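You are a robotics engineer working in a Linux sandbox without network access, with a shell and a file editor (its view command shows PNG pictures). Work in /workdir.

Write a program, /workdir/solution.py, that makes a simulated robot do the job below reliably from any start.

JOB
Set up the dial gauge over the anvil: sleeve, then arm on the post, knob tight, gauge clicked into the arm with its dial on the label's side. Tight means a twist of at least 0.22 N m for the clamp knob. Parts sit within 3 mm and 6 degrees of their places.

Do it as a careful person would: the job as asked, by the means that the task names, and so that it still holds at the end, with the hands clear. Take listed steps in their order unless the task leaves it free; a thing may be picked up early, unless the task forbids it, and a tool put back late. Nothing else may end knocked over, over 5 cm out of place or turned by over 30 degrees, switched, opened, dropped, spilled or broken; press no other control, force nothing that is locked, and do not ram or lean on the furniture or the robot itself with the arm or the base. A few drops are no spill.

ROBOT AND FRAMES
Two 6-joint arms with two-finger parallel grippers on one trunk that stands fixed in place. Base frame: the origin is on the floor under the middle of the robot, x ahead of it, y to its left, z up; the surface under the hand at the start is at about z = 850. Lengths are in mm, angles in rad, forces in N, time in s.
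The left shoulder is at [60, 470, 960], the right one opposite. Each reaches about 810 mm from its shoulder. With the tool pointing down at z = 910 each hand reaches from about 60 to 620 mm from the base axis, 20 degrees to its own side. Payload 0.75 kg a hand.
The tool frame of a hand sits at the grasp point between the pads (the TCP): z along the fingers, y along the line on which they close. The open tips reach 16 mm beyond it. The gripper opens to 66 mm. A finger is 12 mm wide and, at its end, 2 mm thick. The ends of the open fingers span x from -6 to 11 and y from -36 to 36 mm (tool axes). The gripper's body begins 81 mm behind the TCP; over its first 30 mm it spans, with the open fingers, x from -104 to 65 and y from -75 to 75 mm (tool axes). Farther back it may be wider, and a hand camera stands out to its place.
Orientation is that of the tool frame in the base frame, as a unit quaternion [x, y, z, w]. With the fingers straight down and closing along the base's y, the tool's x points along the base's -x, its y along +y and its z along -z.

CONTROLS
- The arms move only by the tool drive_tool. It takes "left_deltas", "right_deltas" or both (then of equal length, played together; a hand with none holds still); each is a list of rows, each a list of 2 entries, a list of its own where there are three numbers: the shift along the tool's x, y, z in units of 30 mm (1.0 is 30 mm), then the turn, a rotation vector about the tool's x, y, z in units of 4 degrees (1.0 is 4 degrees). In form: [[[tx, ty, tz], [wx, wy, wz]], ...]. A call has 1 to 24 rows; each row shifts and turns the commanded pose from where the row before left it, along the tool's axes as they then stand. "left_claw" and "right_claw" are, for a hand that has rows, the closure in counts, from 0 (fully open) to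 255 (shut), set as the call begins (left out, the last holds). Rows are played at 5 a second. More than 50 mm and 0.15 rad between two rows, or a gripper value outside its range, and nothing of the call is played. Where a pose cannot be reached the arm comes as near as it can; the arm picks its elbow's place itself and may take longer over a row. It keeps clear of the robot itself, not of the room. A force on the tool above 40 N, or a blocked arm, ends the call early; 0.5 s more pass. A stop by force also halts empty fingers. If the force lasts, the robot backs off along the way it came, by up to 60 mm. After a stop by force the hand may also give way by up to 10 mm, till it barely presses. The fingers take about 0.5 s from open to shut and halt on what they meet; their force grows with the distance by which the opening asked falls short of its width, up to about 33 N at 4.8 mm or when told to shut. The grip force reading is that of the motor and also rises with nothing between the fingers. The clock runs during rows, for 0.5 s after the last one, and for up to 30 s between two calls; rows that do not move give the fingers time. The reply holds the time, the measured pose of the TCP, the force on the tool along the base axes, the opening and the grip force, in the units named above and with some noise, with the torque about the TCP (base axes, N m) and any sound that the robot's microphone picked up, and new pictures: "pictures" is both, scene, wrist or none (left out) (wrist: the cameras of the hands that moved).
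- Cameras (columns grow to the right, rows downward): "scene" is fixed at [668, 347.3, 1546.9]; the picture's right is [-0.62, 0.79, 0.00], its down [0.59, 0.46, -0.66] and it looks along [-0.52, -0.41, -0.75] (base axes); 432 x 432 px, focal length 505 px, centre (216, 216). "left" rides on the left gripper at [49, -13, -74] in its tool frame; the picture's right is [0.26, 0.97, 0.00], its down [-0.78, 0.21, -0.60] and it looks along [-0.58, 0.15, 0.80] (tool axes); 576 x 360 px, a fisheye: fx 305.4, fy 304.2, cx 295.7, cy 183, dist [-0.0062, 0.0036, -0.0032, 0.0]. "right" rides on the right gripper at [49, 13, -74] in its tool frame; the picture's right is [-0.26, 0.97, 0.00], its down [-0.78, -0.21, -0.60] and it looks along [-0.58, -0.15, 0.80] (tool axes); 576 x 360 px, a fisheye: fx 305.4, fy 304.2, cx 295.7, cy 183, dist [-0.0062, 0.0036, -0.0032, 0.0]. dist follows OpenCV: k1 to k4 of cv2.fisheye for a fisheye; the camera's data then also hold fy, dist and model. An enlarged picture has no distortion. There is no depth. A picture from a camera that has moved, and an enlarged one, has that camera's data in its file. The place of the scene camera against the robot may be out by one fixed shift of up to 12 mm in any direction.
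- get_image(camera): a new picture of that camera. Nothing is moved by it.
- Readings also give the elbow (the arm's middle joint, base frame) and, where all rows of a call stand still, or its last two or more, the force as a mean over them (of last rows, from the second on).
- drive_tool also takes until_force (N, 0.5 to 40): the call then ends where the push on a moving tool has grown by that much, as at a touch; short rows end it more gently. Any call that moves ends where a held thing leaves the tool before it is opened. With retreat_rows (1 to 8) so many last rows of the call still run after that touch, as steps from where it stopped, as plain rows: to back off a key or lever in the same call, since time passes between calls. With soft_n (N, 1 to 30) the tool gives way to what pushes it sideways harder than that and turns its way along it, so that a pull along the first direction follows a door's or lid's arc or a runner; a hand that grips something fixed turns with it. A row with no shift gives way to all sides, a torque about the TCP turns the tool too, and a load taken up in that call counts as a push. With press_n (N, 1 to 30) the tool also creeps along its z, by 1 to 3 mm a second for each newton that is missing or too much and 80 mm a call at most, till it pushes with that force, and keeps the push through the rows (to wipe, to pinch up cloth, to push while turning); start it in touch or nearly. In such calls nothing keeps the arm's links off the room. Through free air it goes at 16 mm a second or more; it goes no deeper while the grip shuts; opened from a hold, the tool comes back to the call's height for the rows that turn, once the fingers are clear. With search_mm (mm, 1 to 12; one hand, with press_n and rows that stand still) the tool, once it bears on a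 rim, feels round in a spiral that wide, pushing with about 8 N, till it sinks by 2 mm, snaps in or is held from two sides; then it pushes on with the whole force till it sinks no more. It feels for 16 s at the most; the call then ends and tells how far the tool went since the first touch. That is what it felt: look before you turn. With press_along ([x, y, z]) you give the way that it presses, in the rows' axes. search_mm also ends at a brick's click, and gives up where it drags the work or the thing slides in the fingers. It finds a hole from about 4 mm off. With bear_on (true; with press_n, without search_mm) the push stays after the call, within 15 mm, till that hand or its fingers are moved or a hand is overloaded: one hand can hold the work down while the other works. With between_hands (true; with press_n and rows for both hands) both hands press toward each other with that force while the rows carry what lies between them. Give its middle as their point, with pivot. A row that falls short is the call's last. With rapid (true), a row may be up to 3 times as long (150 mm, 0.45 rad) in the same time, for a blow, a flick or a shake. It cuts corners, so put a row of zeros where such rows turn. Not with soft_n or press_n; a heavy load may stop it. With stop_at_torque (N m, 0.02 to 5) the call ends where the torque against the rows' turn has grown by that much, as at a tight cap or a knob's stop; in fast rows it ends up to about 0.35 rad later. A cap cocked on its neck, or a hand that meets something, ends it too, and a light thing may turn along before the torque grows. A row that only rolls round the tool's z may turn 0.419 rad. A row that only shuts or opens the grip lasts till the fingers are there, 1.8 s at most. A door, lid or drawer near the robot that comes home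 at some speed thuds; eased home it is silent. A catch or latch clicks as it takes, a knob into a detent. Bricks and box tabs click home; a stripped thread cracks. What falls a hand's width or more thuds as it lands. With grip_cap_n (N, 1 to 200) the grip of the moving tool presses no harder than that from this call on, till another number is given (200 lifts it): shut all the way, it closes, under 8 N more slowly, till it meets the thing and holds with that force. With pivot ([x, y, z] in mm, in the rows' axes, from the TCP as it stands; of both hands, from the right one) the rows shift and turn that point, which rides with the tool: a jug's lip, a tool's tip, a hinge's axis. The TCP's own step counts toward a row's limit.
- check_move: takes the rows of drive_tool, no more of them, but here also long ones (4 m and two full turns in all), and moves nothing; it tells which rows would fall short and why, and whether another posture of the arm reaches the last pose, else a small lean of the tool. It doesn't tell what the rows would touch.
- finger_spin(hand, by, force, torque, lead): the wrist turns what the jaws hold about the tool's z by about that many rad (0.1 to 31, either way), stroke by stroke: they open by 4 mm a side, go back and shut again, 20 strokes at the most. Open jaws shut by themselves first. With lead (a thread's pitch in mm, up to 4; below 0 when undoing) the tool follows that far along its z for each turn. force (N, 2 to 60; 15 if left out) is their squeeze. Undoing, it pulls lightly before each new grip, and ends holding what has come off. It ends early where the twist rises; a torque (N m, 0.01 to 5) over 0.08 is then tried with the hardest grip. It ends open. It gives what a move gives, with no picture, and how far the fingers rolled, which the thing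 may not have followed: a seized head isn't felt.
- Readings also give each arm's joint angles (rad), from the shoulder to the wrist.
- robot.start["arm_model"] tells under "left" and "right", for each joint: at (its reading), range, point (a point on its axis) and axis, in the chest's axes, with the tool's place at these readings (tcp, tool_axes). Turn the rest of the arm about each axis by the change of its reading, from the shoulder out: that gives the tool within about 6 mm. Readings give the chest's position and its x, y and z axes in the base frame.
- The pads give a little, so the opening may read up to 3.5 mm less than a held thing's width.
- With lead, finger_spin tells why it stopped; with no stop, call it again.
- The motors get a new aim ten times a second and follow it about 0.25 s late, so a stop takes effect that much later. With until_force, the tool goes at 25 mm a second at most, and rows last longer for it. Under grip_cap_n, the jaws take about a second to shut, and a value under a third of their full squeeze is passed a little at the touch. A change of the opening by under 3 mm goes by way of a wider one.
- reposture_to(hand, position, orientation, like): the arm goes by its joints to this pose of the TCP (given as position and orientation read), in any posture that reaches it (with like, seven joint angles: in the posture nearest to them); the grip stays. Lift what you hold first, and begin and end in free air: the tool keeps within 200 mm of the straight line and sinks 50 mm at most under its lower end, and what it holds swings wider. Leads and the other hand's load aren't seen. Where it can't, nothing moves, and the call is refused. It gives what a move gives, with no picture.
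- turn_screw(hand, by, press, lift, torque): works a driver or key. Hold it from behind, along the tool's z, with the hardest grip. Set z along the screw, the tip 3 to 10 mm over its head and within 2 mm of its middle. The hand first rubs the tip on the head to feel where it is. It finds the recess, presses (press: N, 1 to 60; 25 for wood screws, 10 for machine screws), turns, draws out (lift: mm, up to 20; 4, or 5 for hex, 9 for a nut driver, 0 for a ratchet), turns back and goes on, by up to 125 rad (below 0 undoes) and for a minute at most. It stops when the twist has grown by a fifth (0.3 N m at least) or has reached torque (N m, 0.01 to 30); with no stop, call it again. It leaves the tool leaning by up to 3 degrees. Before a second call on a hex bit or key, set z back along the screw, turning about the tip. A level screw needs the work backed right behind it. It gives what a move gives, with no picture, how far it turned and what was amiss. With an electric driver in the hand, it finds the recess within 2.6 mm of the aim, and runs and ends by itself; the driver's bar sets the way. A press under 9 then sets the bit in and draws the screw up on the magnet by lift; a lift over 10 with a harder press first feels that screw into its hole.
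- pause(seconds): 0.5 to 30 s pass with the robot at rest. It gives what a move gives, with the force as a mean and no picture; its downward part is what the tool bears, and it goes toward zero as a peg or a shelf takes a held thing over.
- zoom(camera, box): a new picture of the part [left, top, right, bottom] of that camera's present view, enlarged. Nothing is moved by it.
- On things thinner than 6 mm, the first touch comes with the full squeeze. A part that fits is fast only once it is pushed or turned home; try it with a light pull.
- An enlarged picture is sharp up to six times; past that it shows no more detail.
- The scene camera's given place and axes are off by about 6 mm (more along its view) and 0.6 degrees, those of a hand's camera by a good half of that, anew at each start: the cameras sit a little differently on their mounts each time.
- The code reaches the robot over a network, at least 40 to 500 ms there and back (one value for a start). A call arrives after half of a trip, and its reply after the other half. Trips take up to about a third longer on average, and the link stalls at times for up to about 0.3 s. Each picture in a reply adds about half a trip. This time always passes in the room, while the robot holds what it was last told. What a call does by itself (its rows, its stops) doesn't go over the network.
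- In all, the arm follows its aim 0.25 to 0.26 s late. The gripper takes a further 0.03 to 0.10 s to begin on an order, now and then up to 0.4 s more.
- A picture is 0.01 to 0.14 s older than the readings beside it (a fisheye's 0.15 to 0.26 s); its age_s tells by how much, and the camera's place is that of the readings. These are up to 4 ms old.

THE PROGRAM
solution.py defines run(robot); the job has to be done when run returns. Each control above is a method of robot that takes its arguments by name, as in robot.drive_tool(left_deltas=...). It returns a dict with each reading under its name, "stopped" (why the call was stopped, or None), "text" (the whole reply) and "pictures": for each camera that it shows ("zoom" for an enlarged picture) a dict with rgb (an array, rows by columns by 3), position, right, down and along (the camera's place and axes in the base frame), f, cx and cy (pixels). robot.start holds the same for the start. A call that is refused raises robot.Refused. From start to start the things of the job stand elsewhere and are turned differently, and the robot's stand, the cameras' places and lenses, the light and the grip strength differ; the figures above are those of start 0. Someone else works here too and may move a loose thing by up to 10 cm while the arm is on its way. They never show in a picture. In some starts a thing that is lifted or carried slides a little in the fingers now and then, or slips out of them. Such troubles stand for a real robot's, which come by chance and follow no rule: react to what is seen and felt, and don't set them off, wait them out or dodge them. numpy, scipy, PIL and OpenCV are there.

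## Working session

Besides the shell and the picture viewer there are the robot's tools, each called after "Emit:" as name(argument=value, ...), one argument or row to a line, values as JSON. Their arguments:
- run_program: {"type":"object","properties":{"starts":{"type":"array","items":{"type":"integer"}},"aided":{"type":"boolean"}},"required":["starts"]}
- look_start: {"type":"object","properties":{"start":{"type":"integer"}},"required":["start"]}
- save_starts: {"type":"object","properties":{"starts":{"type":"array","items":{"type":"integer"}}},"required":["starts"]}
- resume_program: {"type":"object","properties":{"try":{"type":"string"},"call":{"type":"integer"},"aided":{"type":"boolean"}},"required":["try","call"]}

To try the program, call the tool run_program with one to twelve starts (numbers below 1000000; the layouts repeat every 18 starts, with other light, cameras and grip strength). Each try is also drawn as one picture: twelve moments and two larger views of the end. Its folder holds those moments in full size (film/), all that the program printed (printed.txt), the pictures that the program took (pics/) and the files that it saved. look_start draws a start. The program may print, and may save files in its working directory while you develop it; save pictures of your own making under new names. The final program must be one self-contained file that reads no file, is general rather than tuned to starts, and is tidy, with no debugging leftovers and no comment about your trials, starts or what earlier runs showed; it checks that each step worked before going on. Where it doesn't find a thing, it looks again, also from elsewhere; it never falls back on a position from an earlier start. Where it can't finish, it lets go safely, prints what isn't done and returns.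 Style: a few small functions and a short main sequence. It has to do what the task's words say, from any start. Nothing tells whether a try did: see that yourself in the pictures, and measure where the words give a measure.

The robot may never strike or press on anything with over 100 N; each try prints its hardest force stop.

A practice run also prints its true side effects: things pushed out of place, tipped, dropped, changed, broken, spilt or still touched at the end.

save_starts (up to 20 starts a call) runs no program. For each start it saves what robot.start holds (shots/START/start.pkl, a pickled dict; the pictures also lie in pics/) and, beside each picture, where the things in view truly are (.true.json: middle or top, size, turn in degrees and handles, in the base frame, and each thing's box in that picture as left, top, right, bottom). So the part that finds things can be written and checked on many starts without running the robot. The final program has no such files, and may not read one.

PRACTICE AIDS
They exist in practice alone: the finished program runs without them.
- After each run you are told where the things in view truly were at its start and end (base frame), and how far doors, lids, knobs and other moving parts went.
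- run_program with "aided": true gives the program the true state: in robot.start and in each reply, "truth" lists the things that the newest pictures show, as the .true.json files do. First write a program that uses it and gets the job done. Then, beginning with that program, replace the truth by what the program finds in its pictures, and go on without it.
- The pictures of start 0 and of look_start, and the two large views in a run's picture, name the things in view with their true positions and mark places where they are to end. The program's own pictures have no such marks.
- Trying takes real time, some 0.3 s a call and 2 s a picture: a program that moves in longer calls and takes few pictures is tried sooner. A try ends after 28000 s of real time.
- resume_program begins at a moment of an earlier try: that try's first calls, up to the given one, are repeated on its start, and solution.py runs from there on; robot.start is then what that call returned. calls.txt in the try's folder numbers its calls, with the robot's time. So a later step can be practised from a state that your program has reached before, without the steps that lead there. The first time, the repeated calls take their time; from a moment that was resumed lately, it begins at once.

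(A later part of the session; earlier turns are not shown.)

```bash
cd /workdir; cat runs/035_start50/out.txt | sed 's/  */ /g' | cut -c1-170
```

```text
[369] SQUARE_ARM
[370] drive l 23 [ 221.2 380.8 1076.2] err [-8.8 0.8 -3.8] F [ 2.4 -3.2 3.8] tq 0.09 w 66.0 
[371] drive l 2 [ 226.1 383.3 1075.2] err [-3.9 3.3 -4.8] F [-2.8 1.8 -4.6] tq -0.04 w 66.0 
[372] drive r 20 [398.6 -32.7 998.2] err [ -3.0 6.5 -11.4] F [-8.2 -9.5 -2.4] tq 0.11 w 38.4 
[373] drive r 2 [398.9 -30.7 997.9] err [-3.3 7.8 -0.7] F [2.7 4.9 2.1] tq -0.02 w 38.4 
[374] see r stand 0.71 493 [-4.3 0.3 0.4 0.3 -2.2 0.3] 
[375] drive r 3 [403.4 -42.4 971.6] err [ 1.1 -3.9 2.0] F [8.8 9.4 2.1] tq -0.04 w 38.4 
[376] drive r 6 [403.3 -42.7 968.8] err [ 1.0 -4.2 -0.8] F [0.4 1.3 3.3] tq -0.08 w 38.4 
[377] drive r 6 [401.7 -40.4 969.7] err [-0.6 -1.9 0.1] F [0.6 2.5 3.3] tq -0.05 w 38.4 
[378] drive r 6 [402.3 -39.1 967.4] err [-0.0 -0.6 -2.2] F [-4.1 -3.4 0.0] tq -0.10 w 38.4 
[379] see r stand 0.70 448 [ 1.1 -0.2 -0.4 -0.2 -0.1 -0.0] 
[380] drive r 6 [403.3 -39.0 969.5] err [ 1.0 -0.6 -0.1] F [-1.5 0.0 0.6] tq -0.06 w 38.4 
[381] drive r 5 [403.2 -39.2 944.9] err [ 0.9 -0.8 1.3] F [0.8 1.2 3.8] tq -0.05 w 38.4 
[382] drive r 4 [403.9 -39.0 944.6] err [ 1.6 -0.6 1.0] F [0.3 1.4 4.9] tq -0.08 w 21.7 
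[383] see r stand 0.68 364 [ 1.0 -0.1 0.3 0.0 0.0 -0.2] 
[383] see r stand 0.91 98 [-0.0 -0.4 0.7 0.2 0.0 -0.0] 
[383] see r arm 0.85 251 [ 0.3 0.7 0.4 0.0 0.1 -2.7] 
[383] swing -2.7 true [403.0, -22.0, 934.0] yaw -86.0 tilt 0 true [405.0, -26.0, 902.0] yaw -83.0 tilt 0 true [513.0, -107.0, 860.0] yaw -45.0 tilt 90
[384] drive r 8 {'press_n': 14} [404.3 -38.6 942.6] err [ 2.0 -0.5 -0.3] F [-5.5 -5.5 15.9] tq -0.21 w 21.8 
[385] see r stand 0.53 363 [ 1.9 1.1 -0.1 0.0 0.0 2.0] 
[385] see r stand 0.91 100 [-1.2 -0.6 -0.3 -0.1 0.4 -1.9] 
[385] see r arm 0.87 253 [-0.2 0.5 0.3 0.0 0.1 -2.7] 
[385] swing -2.7 true [403.0, -22.0, 934.0] yaw -86.0 tilt 0 true [405.0, -26.0, 902.0] yaw -83.0 tilt 0 true [513.0, -107.0, 860.0] yaw -45.0 tilt 90
[386] drive r 8 {'press_n': 14} [405.7 -36.3 938.7] err [ 0.2 1.6 -4.2] F [-6.9 -7.6 15.4] tq -0.24 w 22.2 
[387] see r stand 0.55 354 [ 1.6 0.7 -0.1 0.0 0.0 1.7] 
[387] see r stand 0.90 97 [-1.0 -0.5 -0.2 -0.0 0.3 -1.6] 
[387] see r arm 0.89 254 [-0.4 0.4 0.4 -0.0 0.1 -2.7] 
[387] swing -2.7 true [403.0, -22.0, 934.0] yaw -85.0 tilt 0 true [405.0, -26.0, 902.0] yaw -83.0 tilt 0 true [513.0, -107.0, 860.0] yaw -45.0 tilt 90
[388] drive r 8 {'press_n': 14} [407.0 -34.8 936.6] err [ 0.3 0.9 -2.3] F [-7.8 -7.7 16.2] tq -0.42 w 22.4 
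[389] see r stand 0.56 353 [ 1.3 0.5 0.1 -0.0 0.0 1.5] 
[389] see r stand 0.91 94 [-0.4 -0.5 -0.1 0.1 0.6 -1.5] 
[389] see r arm 0.89 248 [-0.9 0.3 0.5 -0.1 -0.0 -2.6] 
[389] swing -2.6 true [403.0, -22.0, 934.0] yaw -85.0 tilt 0 true [405.0, -26.0, 902.0] yaw -83.0 tilt 0 true [513.0, -107.0, 860.0] yaw -45.0 tilt 90
[390] drive r 8 {'press_n': 14} [407.7 -34.2 936.4] err [ 0.3 0.1 -0.3] F [-10.3 -9.5 16.7] tq -0.53 w 22.6 
[391] see r stand 0.61 357 [ 1.1 0.5 0.2 -0.0 0.0 1.1] 
[391] see r stand 0.92 98 [-0.5 -0.4 -0.0 0.0 0.3 -1.0] 
[391] see r arm 0.90 254 [-1.1 0.3 0.6 -0.2 -0.1 -2.4] 
[391] swing -2.4 true [403.0, -22.0, 934.0] yaw -85.0 tilt 0 true [405.0, -26.0, 902.0] yaw -83.0 tilt 0 true [513.0, -107.0, 860.0] yaw -45.0 tilt 90
[392] drive r 8 {'press_n': 14} [409.3 -33.8 936.4] err [1.1 0.1 0.0] F [-10.7 -10.1 18.3] tq -0.52 w 22.6 
[393] see r stand 0.63 358 [ 1.6 0.6 0.1 -0.0 0.0 1.3] 
[393] see r stand 0.91 97 [-1.4 -0.4 0.1 -0.1 0.2 -1.2] 
[393] see r arm 0.89 252 [-0.5 0.3 0.5 -0.1 -0.1 -1.2] 
[393] swing -1.2 true [404.0, -22.0, 934.0] yaw -84.0 tilt 0 true [405.0, -26.0, 902.0] yaw -83.0 tilt 0 true [513.0, -107.0, 860.0] yaw -45.0 tilt 90
[394] drive r 8 {'press_n': 14} [411.5 -32.8 936.3] err [0.9 0.5 0.0] F [-11.0 -10.1 18.2] tq -0.37 w 22.8 
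[395] see r stand 0.69 360 [ 1.3 0.5 0.1 -0.0 0.0 1.6] 
[395] see r stand 0.94 98 [-1.3 -0.5 -0.2 -0.2 0.1 -1.5] 
[395] see r arm 0.90 253 [ 0.3 0.3 0.4 -0.0 -0.0 0.3] 
[395] swing 0.3 true [405.0, -22.0, 934.0] yaw -82.0 tilt 0 true [405.0, -26.0, 902.0] yaw -83.0 tilt 0 true [513.0, -107.0, 860.0] yaw -45.0 tilt 90
[396] drive r 6 {'until_force': 0.8} [412.6 -32.5 936.6] err [0.0 0.0 0.0] F [2.5 1.9 3.3] tq -0.23 w 22.6 stopped in row 3 (right hand): the force on the tool changed by
[397] drive r 4 [413.4 -33.2 936.3] err [ 0.8 -0.7 -0.3] F [ 1.5 0.6 -0.2] tq 0.00 w 37.6 
[398] drive r 7 [412.2 -34.6 988.6] err [-1.2 -1.4 -2.7] F [ 0.2 -0.1 -4.1] tq 0.07 w 37.6 
[399] drive r 2 [414.1 -33.9 996.3] err [ 0.7 -0.7 5.0] F [-1.2 -2.4 -4.1] tq 0.08 w 37.6 
[399] TIGHTEN
[399] checkpoint tighten
[399] LONGEST_STROKE
[399] left lean 10.0 [ 0.0 132.0]
[400] drive r 21 [ 229.4 -381.4 1081.5] err [-0.6 -1.4 1.5] F [3.3 2.9 3.2] tq -0.10 w 37.6 
[401] drive r 2 [ 229.4 -382.8 1080.9] err [-0.6 -2.8 0.9] F [ 0.3 -0.6 1.6] tq -0.04 w 37.6 
[402] drive l 22 [ 369.1 5.0 1007.5] err [ 0.9 -5.6 -9.4] F [-7.6 13.8 -4.2] tq -0.11 w 49.0 
[403] drive l 2 [ 367.7 6.1 1003.7] err [ -0.5 -4.5 -13.2] F [ 8.5 -14.7 4.4] tq -0.03 w 49.0 
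[404] see l stand 0.86 542 [-1.9 0.1 -1.0 0.7 0.1 -5.9] 
[405] drive l 3 [ 399.5 14.3 1011.4] err [1.3 3.7 9.5] F [-9.2 11.6 -4.5] tq 0.07 w 49.0 
[406] drive l 3 [ 397.3 14.6 1013.7] err [-0.8 3.9 11.8] F [ 9.4 -14.7 4.2] tq 0.08 w 49.0 
[407] drive l 3 [ 397.7 15.5 1013.5] err [-0.4 4.6 11.6] F [ 8.2 -13.6 4.0] tq 0.11 w 49.0 
[408] drive l 3 [ 396.7 15.4 1013.7] err [-1.5 4.4 11.8] F [ 8.9 -13.6 2.9] tq 0.10 w 49.0 
[409] drive l 3 [ 397.0 15.7 1013.4] err [-1.2 4.6 11.5] F [ 8.1 -13.0 3.6] tq 0.07 w 49.0 
[410] drive l 3 [ 397.5 15.6 1013.2] err [-0.8 4.4 11.3] F [ 5.7 -7.7 1.4] tq 0.07 w 49.0 
[411] drive l 15 [ 399.2 15.4 1011.3] err [1.0 4.8 9.4] F [-7.5 13.7 -4.8] tq -0.10 w 49.0 
[412] see l stand 0.84 463 [ 2.2 -4.1 0.3 -0.3 0.3 0.3] 
[413] drive l 6 [397.8 14.1 981.4] err [-0.4 3.5 14.4] F [ 8.7 -13.4 3.0] tq -0.02 w 49.0 
[414] drive l 2 [398.4 13.3 980.6] err [ 0.2 2.7 13.6] F [-4.7 6.5 -1.1] tq -0.04 w 49.0 
[415] see l stand 0.80 422 [ 0.0 -1.5 0.1 0.1 0.0 -0.4] 
[416] drive l 6 [400.2 11.8 967.2] err [2.1 1.3 0.3] F [ 10.3 -14.9 2.2] tq -0.06 w 49.0 
[417] drive l 6 [399.0 10.6 966.9] err [ 0.9 0.1 -0.0] F [ 9.4 -15.0 3.2] tq 0.02 w 49.0 
[418] drive l 4 [398.9 11.2 966.8] err [ 0.8 0.7 -0.1] F [ 8.4 -10.3 -0.1] tq -0.05 w 32.4 
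[419] drive l 1 [399.6 11.2 966.6] err [1.5 0.6 5.7] F [ 8.3 -13.2 5.1] tq 0.50 w 32.5 
[419] PULL_TIGHT left
[420] drive l 1 [400.0 11.1 966.6] err [1.9 0.5 8.7] F [ 5.4 -11.7 5.8] tq 0.54 w 32.5 
[421] drive l 1 [400.3 11.2 966.5] err [2.2 0.5 8.6] F [ 8.1 -12.8 5.5] tq 0.44 w 32.5 
[422] drive l 1 [399.8 11.2 966.4] err [1.7 0.5 8.5] F [-0.2 -1.2 0.9] tq 0.41 w 32.5 
[423] drive l 1 [400.2 11.1 966.3] err [2.1 0.4 8.4] F [ 6.6 -12.1 5.8] tq 0.47 w 32.5 
[424] drive l 1 [399.9 11.1 966.2] err [1.8 0.4 8.3] F [-2.1 0.9 0.6] tq 0.38 w 32.4 
[425] drive l 1 [400.2 10.9 966.1] err [2.1 0.1 8.2] F [ 8.1 -11.4 6.6] tq 0.33 w 32.5 
[426] drive l 1 [400.2 10.9 966.0] err [2.1 0.1 8.1] F [ 0.7 -1.9 0.2] tq 0.36 w 32.4 
[427] drive l 1 [400.0 10.8 966.0] err [ 1.9 -0.0 8.1] F [ 7.3 -12.7 5.4] tq 0.46 w 32.4 
[428] drive l 1 [399.9 10.8 965.9] err [ 1.8 -0.0 8.0] F [ 5.7 -9.5 4.0] tq 0.50 w 32.2 
[429] drive l 1 [399.9 10.8 965.9] err [ 1.8 -0.1 8.0] F [ 6.6 -13.0 5.3] tq 0.41 w 32.2 
[430] drive l 1 [399.9 10.7 965.9] err [ 1.8 -0.2 8.0] F [ 2.5 -5.3 0.7] tq 0.45 w 32.2 
[431] drive l 1 [399.9 10.7 965.8] err [ 1.8 -0.2 7.9] F [ 4.2 -7.7 2.9] tq 0.46 w 32.2 
[432] drive l 4 [399.2 11.7 963.8] err [1.1 0.8 5.9] F [ 5.1 -9.1 2.1] tq 0.03 w 49.3 
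[433] drive l 4 [398.6 11.6 965.4] err [ 0.5 1.1 -1.5] F [-7.8 13.5 -3.8] tq -0.09 w 49.3 
[434] see l stand 0.74 360 [-0.5 0.8 -0.2 0.0 0.0 0.3] 
[435] drive l 6 [397.2 12.5 966.6] err [-0.5 1.1 -0.3] F [ 2.6 -3.3 -2.3] tq -0.09 w 49.3 
[436] drive l 6 [398.8 10.9 968.3] err [ 1.1 -0.5 1.4] F [ 9.0 -13.6 2.2] tq -0.10 w 49.3 
[437] drive l 6 [397.9 11.5 966.2] err [ 0.2 0.1 -0.7] F [ 4.5 -5.8 -0.9] tq -0.11 w 49.3 
[438] drive l 4 [398.3 11.4 966.7] err [ 0.6 0.0 -0.2] F [ 10.1 -15.2 1.4] tq -0.11 w 32.4 
[439] drive l 1 [398.8 11.2 966.8] err [ 1.2 -0.2 5.9] F [ 6.4 -13.8 5.1] tq 0.51 w 32.4 
[439] PULL_TIGHT left
[440] drive l 1 [399.1 11.2 966.7] err [ 1.5 -0.3 8.8] F [ 7.0 -12.6 6.0] tq 0.45 w 32.4 
[441] drive l 1 [399.1 11.1 966.6] err [ 1.5 -0.4 8.7] F [ 5.1 -9.9 4.7] tq 0.10 w 32.2 
[442] drive l 1 [399.1 11.1 966.7] err [ 1.5 -0.4 8.8] F [ 7.3 -12.1 5.0] tq 0.11 w 32.2 
[443] drive l 1 [399.1 11.1 966.6] err [ 1.5 -0.4 8.7] F [ 5.3 -10.8 4.7] tq 0.10 w 32.2 
[444] drive l 1 [399.1 11.1 966.7] err [ 1.5 -0.4 8.8] F [ 6.6 -12.1 4.6] tq 0.13 w 32.2 
[445] drive l 1 [399.0 11.1 966.6] err [ 1.4 -0.5 8.7] F [ 7.0 -12.4 4.9] tq 0.14 w 32.2 
[446] drive l 1 [399.0 11.1 966.6] err [ 1.4 -0.5 8.7] F [ 7.2 -12.7 4.8] tq 0.13 w 32.2 
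[447] drive l 1 [398.9 11.2 966.6] err [ 1.3 -0.4 8.7] F [-3.7 6.1 -0.4] tq 0.15 w 32.2 
[448] drive l 1 [399.1 11.1 966.6] err [ 1.5 -0.5 8.7] F [ 7.2 -12.7 5.5] tq 0.27 w 32.2 
[449] drive l 1 [399.0 11.3 966.6] err [ 1.4 -0.4 8.7] F [ 0.3 -1.9 -0.5] tq 0.49 w 32.2 
[450] drive l 1 [399.2 11.2 966.5] err [ 1.6 -0.5 8.6] F [ 4.3 -8.0 3.5] tq 0.53 w 32.4 
[451] drive l 1 [399.0 11.3 966.4] err [ 1.4 -0.4 8.5] F [ 4.6 -7.5 2.9] tq 0.61 w 32.4 
[452] drive l 4 [398.7 12.2 961.6] err [1.1 0.5 3.7] F [ 6.3 -10.3 2.5] tq 0.11 w 49.3 
[453] drive l 9 [ 398.9 10.7 1020.0] err [ 1.3 -0.9 -1.9] F [-7.5 11.4 -3.5] tq -0.10 w 49.3 
[454] drive l 2 [ 399.0 9.1 1009.6] err [ 1.4 -2.5 -12.3] F [ 9.9 -13.7 2.3] tq -0.04 w 49.3 
[454] CHECK_CLAMP left
[454] checkpoint check_clamp
[455] drive l 4 [ 336.3 8.4 1031.1] err [-2.7 -0.7 1.5] F [ 7.2 -14.7 4.6] tq -0.07 w 66.0 
[456] drive l 2 [ 335.4 10.6 1039.1] err [-3.6 1.5 9.5] F [-5.8 11.7 -5.7] tq -0.03 w 66.0 
[457] see l stand 0.72 593 [-7.6 10.2 -2.7 0.5 -2.3 -0.5] 
[457] see l stand 0.93 248 [ 0.7 0.5 0.1 -0.2 0.3 0.0] 
[457] see l arm 0.84 294 [ 1.6 2.2 0.1 -0.0 0.2 -1.9] 
[457] swing -1.9 true [404.0, -21.0, 934.0] yaw -84.0 tilt 0 true [406.0, -26.0, 902.0] yaw -83.0 tilt 0 true [513.0, -107.0, 860.0] yaw -45.0 tilt 90
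[457] see l knob 0.68 132 [ 2.0 13.5 1.2 -0.1 0.9 -13.6] 
[457] see l knob 0.73 120 [ 10.2 -17.4 1.0 -0.0 1.0 19.0] 
[457] see l knob 0.73 120 [ 3.8 -2.4 1.1 -0.1 0.9 2.7] 
[457] see l knob 0.46 164 [-3.1 4.5 -3.2 0.1 -0.6 -5.0] 
[457] see l knob 0.40 139 [ 0.3 -8.4 -2.6 -0.1 -0.3 8.6] REJECTED
[457] see l knob 0.44 163 [ 1.4 -10.4 -2.7 0.2 -0.1 10.1] 
[457] miss 1.6 up 0.1 ang 36.2
```

```bash
cd /workdir; ls; wc -l src/*; cat src/i_knob.py
```

```text
build.sh
dev
pics
runs
shots
solution.py
src
start0
tmp
   24 src/a_head.py
   89 src/b_kin.py
  277 src/c_vis.py
  138 src/d_things.py
  197 src/e_hand.py
  140 src/f_look.py
  193 src/f_m_find.py
  157 src/g_plan.py
  240 src/h_steps.py
  144 src/i_knob.py
   82 src/j_run.py
 1681 total


# ---------------------------------------------------------------- screwing down the knob

STEP = np.radians(6)
AROUND_KNOB = 49
# Twists in N m: one that is safely over what the job asks for, and the one to aim at.
TIGHT, FIRM = 0.33, 0.56


def longest_stroke(cell):
    """The hand, its grasp of the knob and the angles, a step apart, of the longest turn that can be made about the post."""
    obstacles, strokes, sector = cell.obstacles(None), [], np.radians(15)
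    for hand, lean in product(cell.hands, LEANS):
        grasp = leaning(shift(z=20), lean, -4, along=0)
        merits = np.array([merit(hand, cell.stand.pose @ KNOB_SEAT @ turn(Z, -k * sector) @ grasp, AROUND_KNOB, obstacles, 40)
                           for k in range(24)] * 2)
        for first, count in product(range(24), range(6, 19)):
            worth = count + merits[first:first + count].mean() / 2 - abs(lean) / 6
            strokes.append((worth, hand, grasp, np.arange(first * sector, (first + count - 1) * sector, STEP)))
    worth, *stroke = max(strokes, key=lambda s: s[0])
    if worth == -np.inf:
        raise Impasse("neither hand can turn the knob")
    return stroke


def follow_stand(cell, hand):
    """Look, and see how the stand has moved on the bench under the hand's work."""
    view = cell.look(hand)
    if not cell.track(hand, view, cell.stand, (3, 0.3, 0.1, 1.5), 0.05):
        raise Trouble("the stand is not seen under the hand")
    return view


def come_to_knob(cell, hand, tool, angles):
    """Bring the open fingers round the knob. The result is what the wrist's friction reads on a turn above it."""
    go(cell, hand, vantage(cell, hand, cell.stand, tool(angles[0])), AROUND_KNOB)
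    face(cell, hand, cell.stand)
    hand.line(tool(angles[0], 35))
    torques = []
    for angle in angles[2:12:2]:
        hand.line(tool(angle, 35))
        torques.append(hand.torque())
    hand.line(tool(angles[0], 35))
    face(cell, hand, cell.stand, (3, 3, 1, 1))
    hand.glide(tool(angles[0]))
    face(cell, hand, cell.stand, *NEAR)
    return torques


def wind(cell, hand, tool, angles, torques):
    """Turn the held knob, bearing down so that the stand holds still, and feel more often as the thread runs out.

    The result is the number of steps made, and whether the knob then binds.
    """
    done = 0
    for _ in angles:
        steps = angles[done:done + (5 if cell.turns_left > 0.4 else 1)]
        hand.follow([hand.joints(tool(angle, -6)) for angle in steps])
        done, cell.turns_left = done + len(steps), max(cell.turns_left - len(steps) * STEP / (2 * np.pi), 0)
        torques.append(hand.torque())
        binds = torques[-1] > np.median(torques) + 0.15
        if binds or done == len(angles):
            return done, binds


def pull_tight(hand, tool, angle, idle):
    """Turn on in small steps, past what the knob's rubbing on the arm can take. The result is the twist that it then bears."""
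    twist = hand.torque() - idle
    for k in range(1, 13):
        if twist < FIRM:
            hand.line(tool(angle + k * STEP / 3, -9))
            twist = max(twist, hand.torque() - idle)
    return twist


def tighten(cell):
    """Screw the knob down stroke by stroke, till the wrist reads well over what its own friction gives."""
    hand, grasp, angles = longest_stroke(cell)

    def tool(angle, above=0.0):
        return cell.stand.pose @ KNOB_SEAT @ shift(z=THREAD * cell.turns_left / TURNS + above) @ turn(Z, -angle) @ grasp

    torques, twist = come_to_knob(cell, hand, tool, angles), 0.0
    for _ in range(int((cell.turns_left + 3) * 2 * np.pi / STEP / (len(angles) - 5))):
        hand.settle(tool(angles[0]), 1.0, 3)
        hand.jaws(0)
        if not 27 < hand.width < 36:
            raise Trouble("the fingers missed the knob")
        done, binds = wind(cell, hand, tool, angles[1:-4], torques)
        before, twist = twist, pull_tight(hand, tool, angles[done], np.median(torques)) if binds else 0.0
        hand.jaws(AROUND_KNOB)
        if min(before, twist) > TIGHT or twist >= FIRM and cell.turns_left < 0.4:
            cell.turns_left = 0
            hand.glide(tool(angles[done + 2], HOVER))
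            return hand
        hand.follow([hand.joints(tool(angle)) for angle in angles[done + 2 * binds::-1]])
        follow_stand(cell, hand)
    raise Impasse("the knob does not come tight")


def check_clamp(cell, hand):
    """See that the knob is down on the arm. The result is the angle by which it has dragged the arm round."""
    stand, knob, sights = cell.stand, cell.knob, []
    go(cell, hand, vantage(cell, hand, stand, hand.pose), OPEN)
    cell.mount(cell.arm, ARM_SEAT)
    cell.mount(knob, KNOB_SEAT)
    view = face(cell, hand, stand)
    angle = swing(cell, hand, view)
    cell.mount(knob, None)
    for height, spin in product((0, THREAD), spins(21)[:3]):
        knob.pose = stand.pose @ KNOB_SEAT @ shift(z=height) @ spin
        sights.append(cell.sight(hand, view, knob, doubt(knob.pose, 1, 1.5, 1, 10), 0))
    score, pose = best_of(sights)
    cell.mount(knob, KNOB_SEAT)
    height = miss(pose, stand.pose @ KNOB_SEAT)[1]
    if score > FOUND and height > THREAD / 2:
        cell.turns_left = TURNS * min(height / THREAD, 1)
        raise Trouble("the knob binds before it is down")
    return angle


def square_arm(cell):
    """Twist the clamped arm back to the middle of its play, bearing down so that the stand holds still."""
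    stand, arm, place = cell.stand, cell.arm, cell.mounted[cell.arm]
    cell.mount(arm, None)
    ways = [(hand, k) for hand in cell.hands for k, grasp in enumerate(arm.grasps) if 20 < grasp.tool[0, 3] < 50]
    table = in_sight(holds(arm, stand.pose @ place, ways, cell.obstacles(arm)), arm, stand)
    cell.mount(arm, place)
    if not table:
        return
    hand, k = max(table, key=lambda way: table[way][0])
    tool, opening = table[hand, k][1] @ arm.grasps[k].tool, arm.grasps[k].opening
    go(cell, hand, shift(z=HOVER) @ tool, opening)
    face(cell, hand, stand)
    come_down(cell, hand, stand, tool)
    for _ in range(7):
        angle, post = swing(cell, hand, follow_stand(cell, hand)), stand.pose @ ARM_SEAT
        if abs(angle) < SQUARE / 2:
            break
        hand.press(14, nudge=post @ turn(Z, -np.sign(angle) * 0.025) @ inv(post))
    hand.ease()
    hand.jaws(opening)
    hand.glide(shift(z=HOVER) @ hand.pose)
```

```bash
cd /workdir; cat src/j_run.py; cat dev/sol_full.py; cat build.sh
```

```text
# ---------------------------------------------------------------- the job

def back_off(cell):
    """After a mishap: note what has slipped out of the hands, open those that are empty, and raise them."""
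    for hand in cell.hands:
        hand.restart()
        if hand.held and hand.width < hand.grasp.width - 7:
            hand.held.lose()
            hand.held = None
        if not hand.held and hand.width < OPEN - 2:
            hand.jaws(hand.width + 12)
        if hand.pose[2, 3] < cell.level() + 20:
            hand.glide(shift(z=HOVER) @ hand.pose)


def persist(cell, step):
    """Do a step. After a mishap, find what was lost, set down what is held, and begin the step again."""
    for attempt in range(8):
        try:
            if attempt:
                back_off(cell)
            survey(cell)
            for hand in cell.hands:
                if hand.held:
                    set_aside(cell, hand)
            return step(cell)
        except Impasse:
            raise
        except Trouble as trouble:
            print(f"Trying again: {trouble}.")
    raise Trouble("too many mishaps")


def withdraw(cell):
    """Leave the hands empty and clear of the work."""
    for hand in cell.hands:
        try:
            if hand.held:
                set_aside(cell, hand)
            park(cell, hand)
        except Trouble as trouble:
            print(f"The {hand.side} hand stays where it is: {trouble}.")


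def fit_sleeve(cell):
    fit_part(cell, cell.sleeve)
    cell.mount(cell.sleeve, SLEEVE_SEAT)


def fit_arm(cell):
    fit_part(cell, cell.arm)
    cell.mount(cell.arm, ARM_SEAT @ DROOP)


def fit_knob(cell):
    fit_part(cell, cell.knob)
    cell.mount(cell.knob, cell.knob.seat)


def clamp(cell):
    if abs(check_clamp(cell, tighten(cell))) > SQUARE:
        square_arm(cell)
        check_clamp(cell, tighten(cell))


def fit_gauge(cell):
    fit_part(cell, cell.gauge)


def run(robot):
    cell = Cell(robot)
    todo = [("sleeve on the post", fit_sleeve), ("arm on the post", fit_arm), ("knob on its stud", fit_knob),
            ("knob tight", clamp), ("gauge clicked into the arm", fit_gauge)]
    try:
        while todo:
            persist(cell, todo[0][1])
            print(f"Done: {todo.pop(0)[0]}.")
    except Trouble as trouble:
        print(f"Giving up, {trouble}. Not done: {', '.join(name for name, _ in todo)}.")
    withdraw(cell)
import sys; sys.path.insert(0,'/workdir/dev')
import devrun, main
def run(robot):
    main.run(devrun.hook(robot))
cd /workdir; cat $(ls src/*.py | LC_ALL=C sort) > dev/main.py
```

```bash
cd /workdir; cat dev/turns.py; ls runs | tail -30; cat dev/devrun.py
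```

```text
"""total knob turn and the last steps: python3 dev/turns.py RUN"""
import sys,glob,re,numpy as np; sys.path.insert(0,'/workdir/dev')
from rig0 import load
def one(d):
    txt=open(d+'/out.txt').read(); m=re.search(r'\[(\d+)\] TIGHTEN',txt); c=re.findall(r'\[(\d+)\] CHECK_CLAMP',txt)
    if not(m and c): return d[-11:]+' -'
    L=load(d+'/log.pkl'); a,c=int(m[1]),int(c[0]); rows=[]; T={}; z0=None
    for i,(n,k,r) in enumerate(L[:c+1]):
        tr={t['name']:t for t in (r or {}).get('truth') or []}; T.update(tr)
        if i<a or 'clamp knob' not in tr or n!='drive_tool': continue
        side='left' if 'left_deltas' in k else 'right'; z0=z0 or T['clamp knob']['centre'][2]
        rows.append((T['clamp knob']['yaw']-T['gauge stand']['yaw'],r[side+'_wrist_torque'][2],r[side+'_width'],T['clamp knob']['centre'][2]))
    y,tq,w,z=np.array(rows).T; dy=-((np.diff(y)+90)%360-90-0); dy=(-np.diff(y)+30)%360-30; held=np.flatnonzero(w[1:]<40)
    return f"{d[-11:]} start {y[0]%360:.0f} z {z0}->{z[-1]} total {dy.sum():.0f} idle {np.median(tq[1:][held]):.2f} last "+' '.join(f'{dy[j]:.0f}:{tq[j+1]:.2f}' for j in held[-9:])
if __name__=='__main__':
    import multiprocessing as mp
    with mp.Pool(2) as p:
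        for r in p.imap(one,sorted(sum((glob.glob(f'/workdir/runs/{x}*') for x in sys.argv[1:]),[]))): print(r)
030_start4
030_start5
030_start6
031_start36
031_start38
031_start39
031_start43
031_start44
031_start45
031_start46
031_start47
031_start49
031_start50
031_start52
031_start53
032_start4
032_start43
032_start45
032_start47
032_start49
032_start50
032_start54
032_start55
032_start59
032_start60
032_start66
032_start69
033_start43
034_start50
035_start50
"""dev hooks: logging, overlays, checkpoints"""
import os,time,pickle,numpy as np,cv2,traceback
import main as M
from main import *
from rig0 import Log
import models0
np.set_printoptions(precision=1,suppress=True,linewidth=200,floatmode='fixed')
OUT=None; ROBOT=None; VERBOSE=[True]; TRUTH={}; CELL_=[None]
key={'gauge stand':'stand','gauge rest':'rest','height sleeve':'sleeve','gauge arm':'arm','clamp knob':'knob','dial gauge':'gauge'}
def say(*a):
    print(f'[{ROBOT.n}]',*a,file=OUT,flush=True)
def six(t): return step_of(t)*[1,1,1,57.3,57.3,57.3]
def extra(R):
    return ' | '.join(l for l in R['text'].split('\n') if not l.startswith(('left','right','t:','chest','truth','stopped')))[:300]
def overlay(view,shape,p,others,ok):
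    e=Edges(view,shape,p,others,most=3000)
    if not hasattr(view,'ov'): view.ov=view.rgb[...,::-1].copy()
    if len(e.points):
        for q,sg in zip(e.placed(p)[1],e.signed): cv2.circle(view.ov,tuple((q*16).astype(int)),12,((0,255,0) if sg else (255,0,255)) if ok else (0,0,255),-1,cv2.LINE_AA,4)
    cv2.imwrite(f'ov/{view.n:03d}.jpg',view.ov); return len(e.points)
def truth_of(name):
    t=TRUTH.get(name); return '' if t is None else f"true {t['centre']} yaw {t['yaw']} tilt {t['tilt']}"
def hook(robot,limit=2400):
    global OUT,ROBOT
    T0=time.time()
    OUT=open('out.txt','w'); ROBOT=Log(robot); os.makedirs('ov',exist_ok=True)
    last={}; fit0=M.fit; loc=M.locate
    def fit(view,shape,guess,spread,others=(),*a,**k):
        p,s=fit0(view,shape,guess,spread,others,*a,**k); last['r']=(p,s,others); return p,s
    def locate(view,shape,guess,spread,others,*a,**k):
        p,s=loc(view,shape,guess,spread,others,*a,**k); last['r']=(p,s,others); return p,s
    M.fit=fit; M.locate=locate
    sight=Cell.sight
    def sight2(self,hand,view,thing,*a):
        last.clear(); before=thing.pose; r=sight(self,hand,view,thing,*a)
        if last:
            p,s,others=last['r']; n=overlay(view,thing.shape,p,others,r[0]>FITS)
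            w=view.pose@p; c=hand.pose[:3,3]; d=np.r_[apply(w@inv(before),c)-c,six(w@inv(before))[3:]]
            say('  see',hand.side[0],thing.name,f'{s:.2f}',n,d,'' if r[0]>FITS else 'REJECTED')
        else: say('  see',hand.side[0],thing.name,'out of view')
        return r
    Cell.sight=sight2
    pic=Hand.picture
    def pic2(self):
        v=pic(self); v.n=ROBOT.n; cv2.imwrite(f'ov/{v.n:03d}.jpg',v.rgb[...,::-1]); return v
    Hand.picture=pic2
    drive=Hand.drive
    def drive2(self,rows,opening=None,**o):
        if time.time()-T0>limit or os.path.exists('/workdir/STOP'): raise SystemExit('dev watchdog')
        try: return drive(self,rows,opening,**o)
        finally:
            R=self.reply; s=self.side; r=R['stopped']; o.pop('press_along',0)
            for t in R.get('truth') or []:
                if t['name'] in key: TRUTH[key[t['name']]]=t
            say('   drive',s[0],len(rows),o or '',self.pose[:3,3],'err',self.read[:3,3]-forward(s,self.aim)[:3,3],'F',np.array(R[s+'_contact_force']),f'tq {self.torque():.2f} w',self.width,r or '',extra(R))
    Hand.drive=drive2
    scan0=M.scan; search0=M.search; sc={}
    def search(*a):
        r=search0(*a); sc['s']=r[0]; return r
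    M.search=search
    def scan(cell,hand,view,thing):
        t0=time.time(); p=scan0(cell,hand,view,thing)
        say('  scan',hand.side[0],thing.name,f"{sc['s']:.2f}",'-' if p is None else f'{p[:3,3]} {six(p)[3:]}','hint',thing.hint,f'{time.time()-t0:.0f}s')
        if p is not None: overlay(view,thing.shape,inv(view.pose)@p,cell.hiders(hand,view,thing),True)
        return p
    M.scan=scan
    def traced(name):
        f=getattr(M,name)
        def g(*a,**k):
            say(name.upper(),*[getattr(x,'name',getattr(x,'side','')) for x in a if isinstance(x,(Thing,Hand))])
            if name in('fit_part','tighten','check_clamp'): save(a[0],name+(getattr(a[1],'name','') if len(a)>1 else ''))
            try: r=f(*a,**k)
            except Trouble as t: say('TROUBLE',name,t); raise
            if name=='next_move':
                m=r; say(' ',m.thing.name,m.hand.side,f'{m.merit:.0f} open {m.grasp.opening} at',m.thing.pose[:3,3],'tool z',(m.thing.pose@inv(m.grip))[:3,2],'->',m.base.name if m.base else None,(gl:=m.base.pose@m.place if m.base else m.place)[:3,3],(gl@inv(m.grip))[:3,2],f'cpu {time.process_time():.0f}')
            if name=='longest_stroke': say(' ',r[0].side,'lean',np.degrees(np.arccos(-r[1][2,2])).round(),np.degrees(r[2][[0,-1]]))
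            return r
        setattr(M,name,g)
    sg0=M.scan_for_gauge
    def sg(*a):
        r=sg0(*a); sc['s']=r[0]; return r
    M.scan_for_gauge=sg
    ss0=M.scan_for_solid
    def ss(*a):
        r=ss0(*a); sc['s']=r[0]; return r
    M.scan_for_solid=ss
    for n in 'find_stand next_move pick put_down insert line_up release inspect set_aside fit_part tighten longest_stroke pull_tight check_clamp back_off'.split(): traced(n)
    swing0=M.swing
    def swing(cell,hand,view):
        r=swing0(cell,hand,view); say(f'  swing {np.degrees(r):.1f}',truth_of('arm'),truth_of('stand'),truth_of('gauge')); return r
    M.swing=swing; traced('square_arm'); traced('centre_gauge')
    seated0=M.seated
    def seated(cell,part):
        r=seated0(cell,part); o=six(inv(cell.stand.pose@part.seat)@part.pose)
        if np.linalg.norm(o[:3])<40: say('  seated',r,o,truth_of(part.name))
        return r
    M.seated=seated
    miss0=M.miss
    def miss(p,g):
        r=miss0(p,g); say(f'  miss {r[0]:.1f} up {r[1]:.1f} ang {np.degrees(r[2]):.1f}'); return r
    M.miss=miss
    return ROBOT
def all_truth(start):
    import json,glob
    d={}
    for f in glob.glob(f'/workdir/shots/{start%18}/pics/*.true.json'):
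        j=json.load(open(f)); j=j if isinstance(j,list) else j.get('things',j.get('truth'))
        for t in j: d[t['name']]=t
    return list(d.values())
def save(cell,name):
    d={'n':ROBOT.n,'things':{t.name:{k:v for k,v in vars(t).items() if k in('pose','hint','seat')} for t in cell.things},'turns_left':cell.turns_left,'mounted':{t.name:p for t,p in cell.mounted.items()},'chart':(cell.palest,cell.latest),
       'hands':[{k:(v.name if k=='held' and v else v) for k,v in vars(h).items() if k not in('robot','reply')} for h in cell.hands]}
    if not os.path.exists(f'ck_{name}.pkl'): pickle.dump(d,open(f'ck_{name}.pkl','wb')); say('checkpoint',name)
def restore(robot,run,name):
    import glob
    folder=glob.glob(f'/workdir/runs/{run}*')[0]; d=pickle.load(open(f'{folder}/ck_{name}.pkl','rb'))
    class R: start=pickle.load(open(f'/workdir/shots/0/start.pkl','rb'))
    cell=Cell(R); by={t.name:t for t in cell.things}
    if ROBOT: ROBOT.n=d['n']
    cell.palest,cell.latest=d['chart']; cell.turns_left=d['turns_left']
    for n,v in d['things'].items(): vars(by[n]).update(v)
    for n,p in d['mounted'].items(): cell.mount(by[n],p)
    for h,v in zip(cell.hands,d['hands']): vars(h).update(v); h.held=by.get(v['held']); h.robot=robot
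    return cell
def force_drop(table):
    """dev only: let go of a part in mid-air once, to practise the recovery. table: start -> (name, axis, degrees, rise)"""
    start=int(os.getcwd().split('start')[-1])
    if start not in table: return
    name,axis,deg,rise=table[start]; pick0=M.pick; done=[]
    def pick(cell,move):
        pick0(cell,move); h=move.hand
        if move.thing.name!=name or done: return
        done.append(1); say('FORCED DROP',name)
        opts=[shift(z=rise)@h.pose@turn(axis,np.radians(s*deg*k)) for k in(1,.7,.4,0) for s in(1,-1)]
        goal=next(g for g in opts if joint_margin(h.joints(g))>.05)
        h.line(shift(z=rise)@h.pose); h.line(goal); held=h.held; h.held=None
        h.jaws(66); h.jaws(0); h.held=held; h.jaws(0,1)
    M.pick=pick
```

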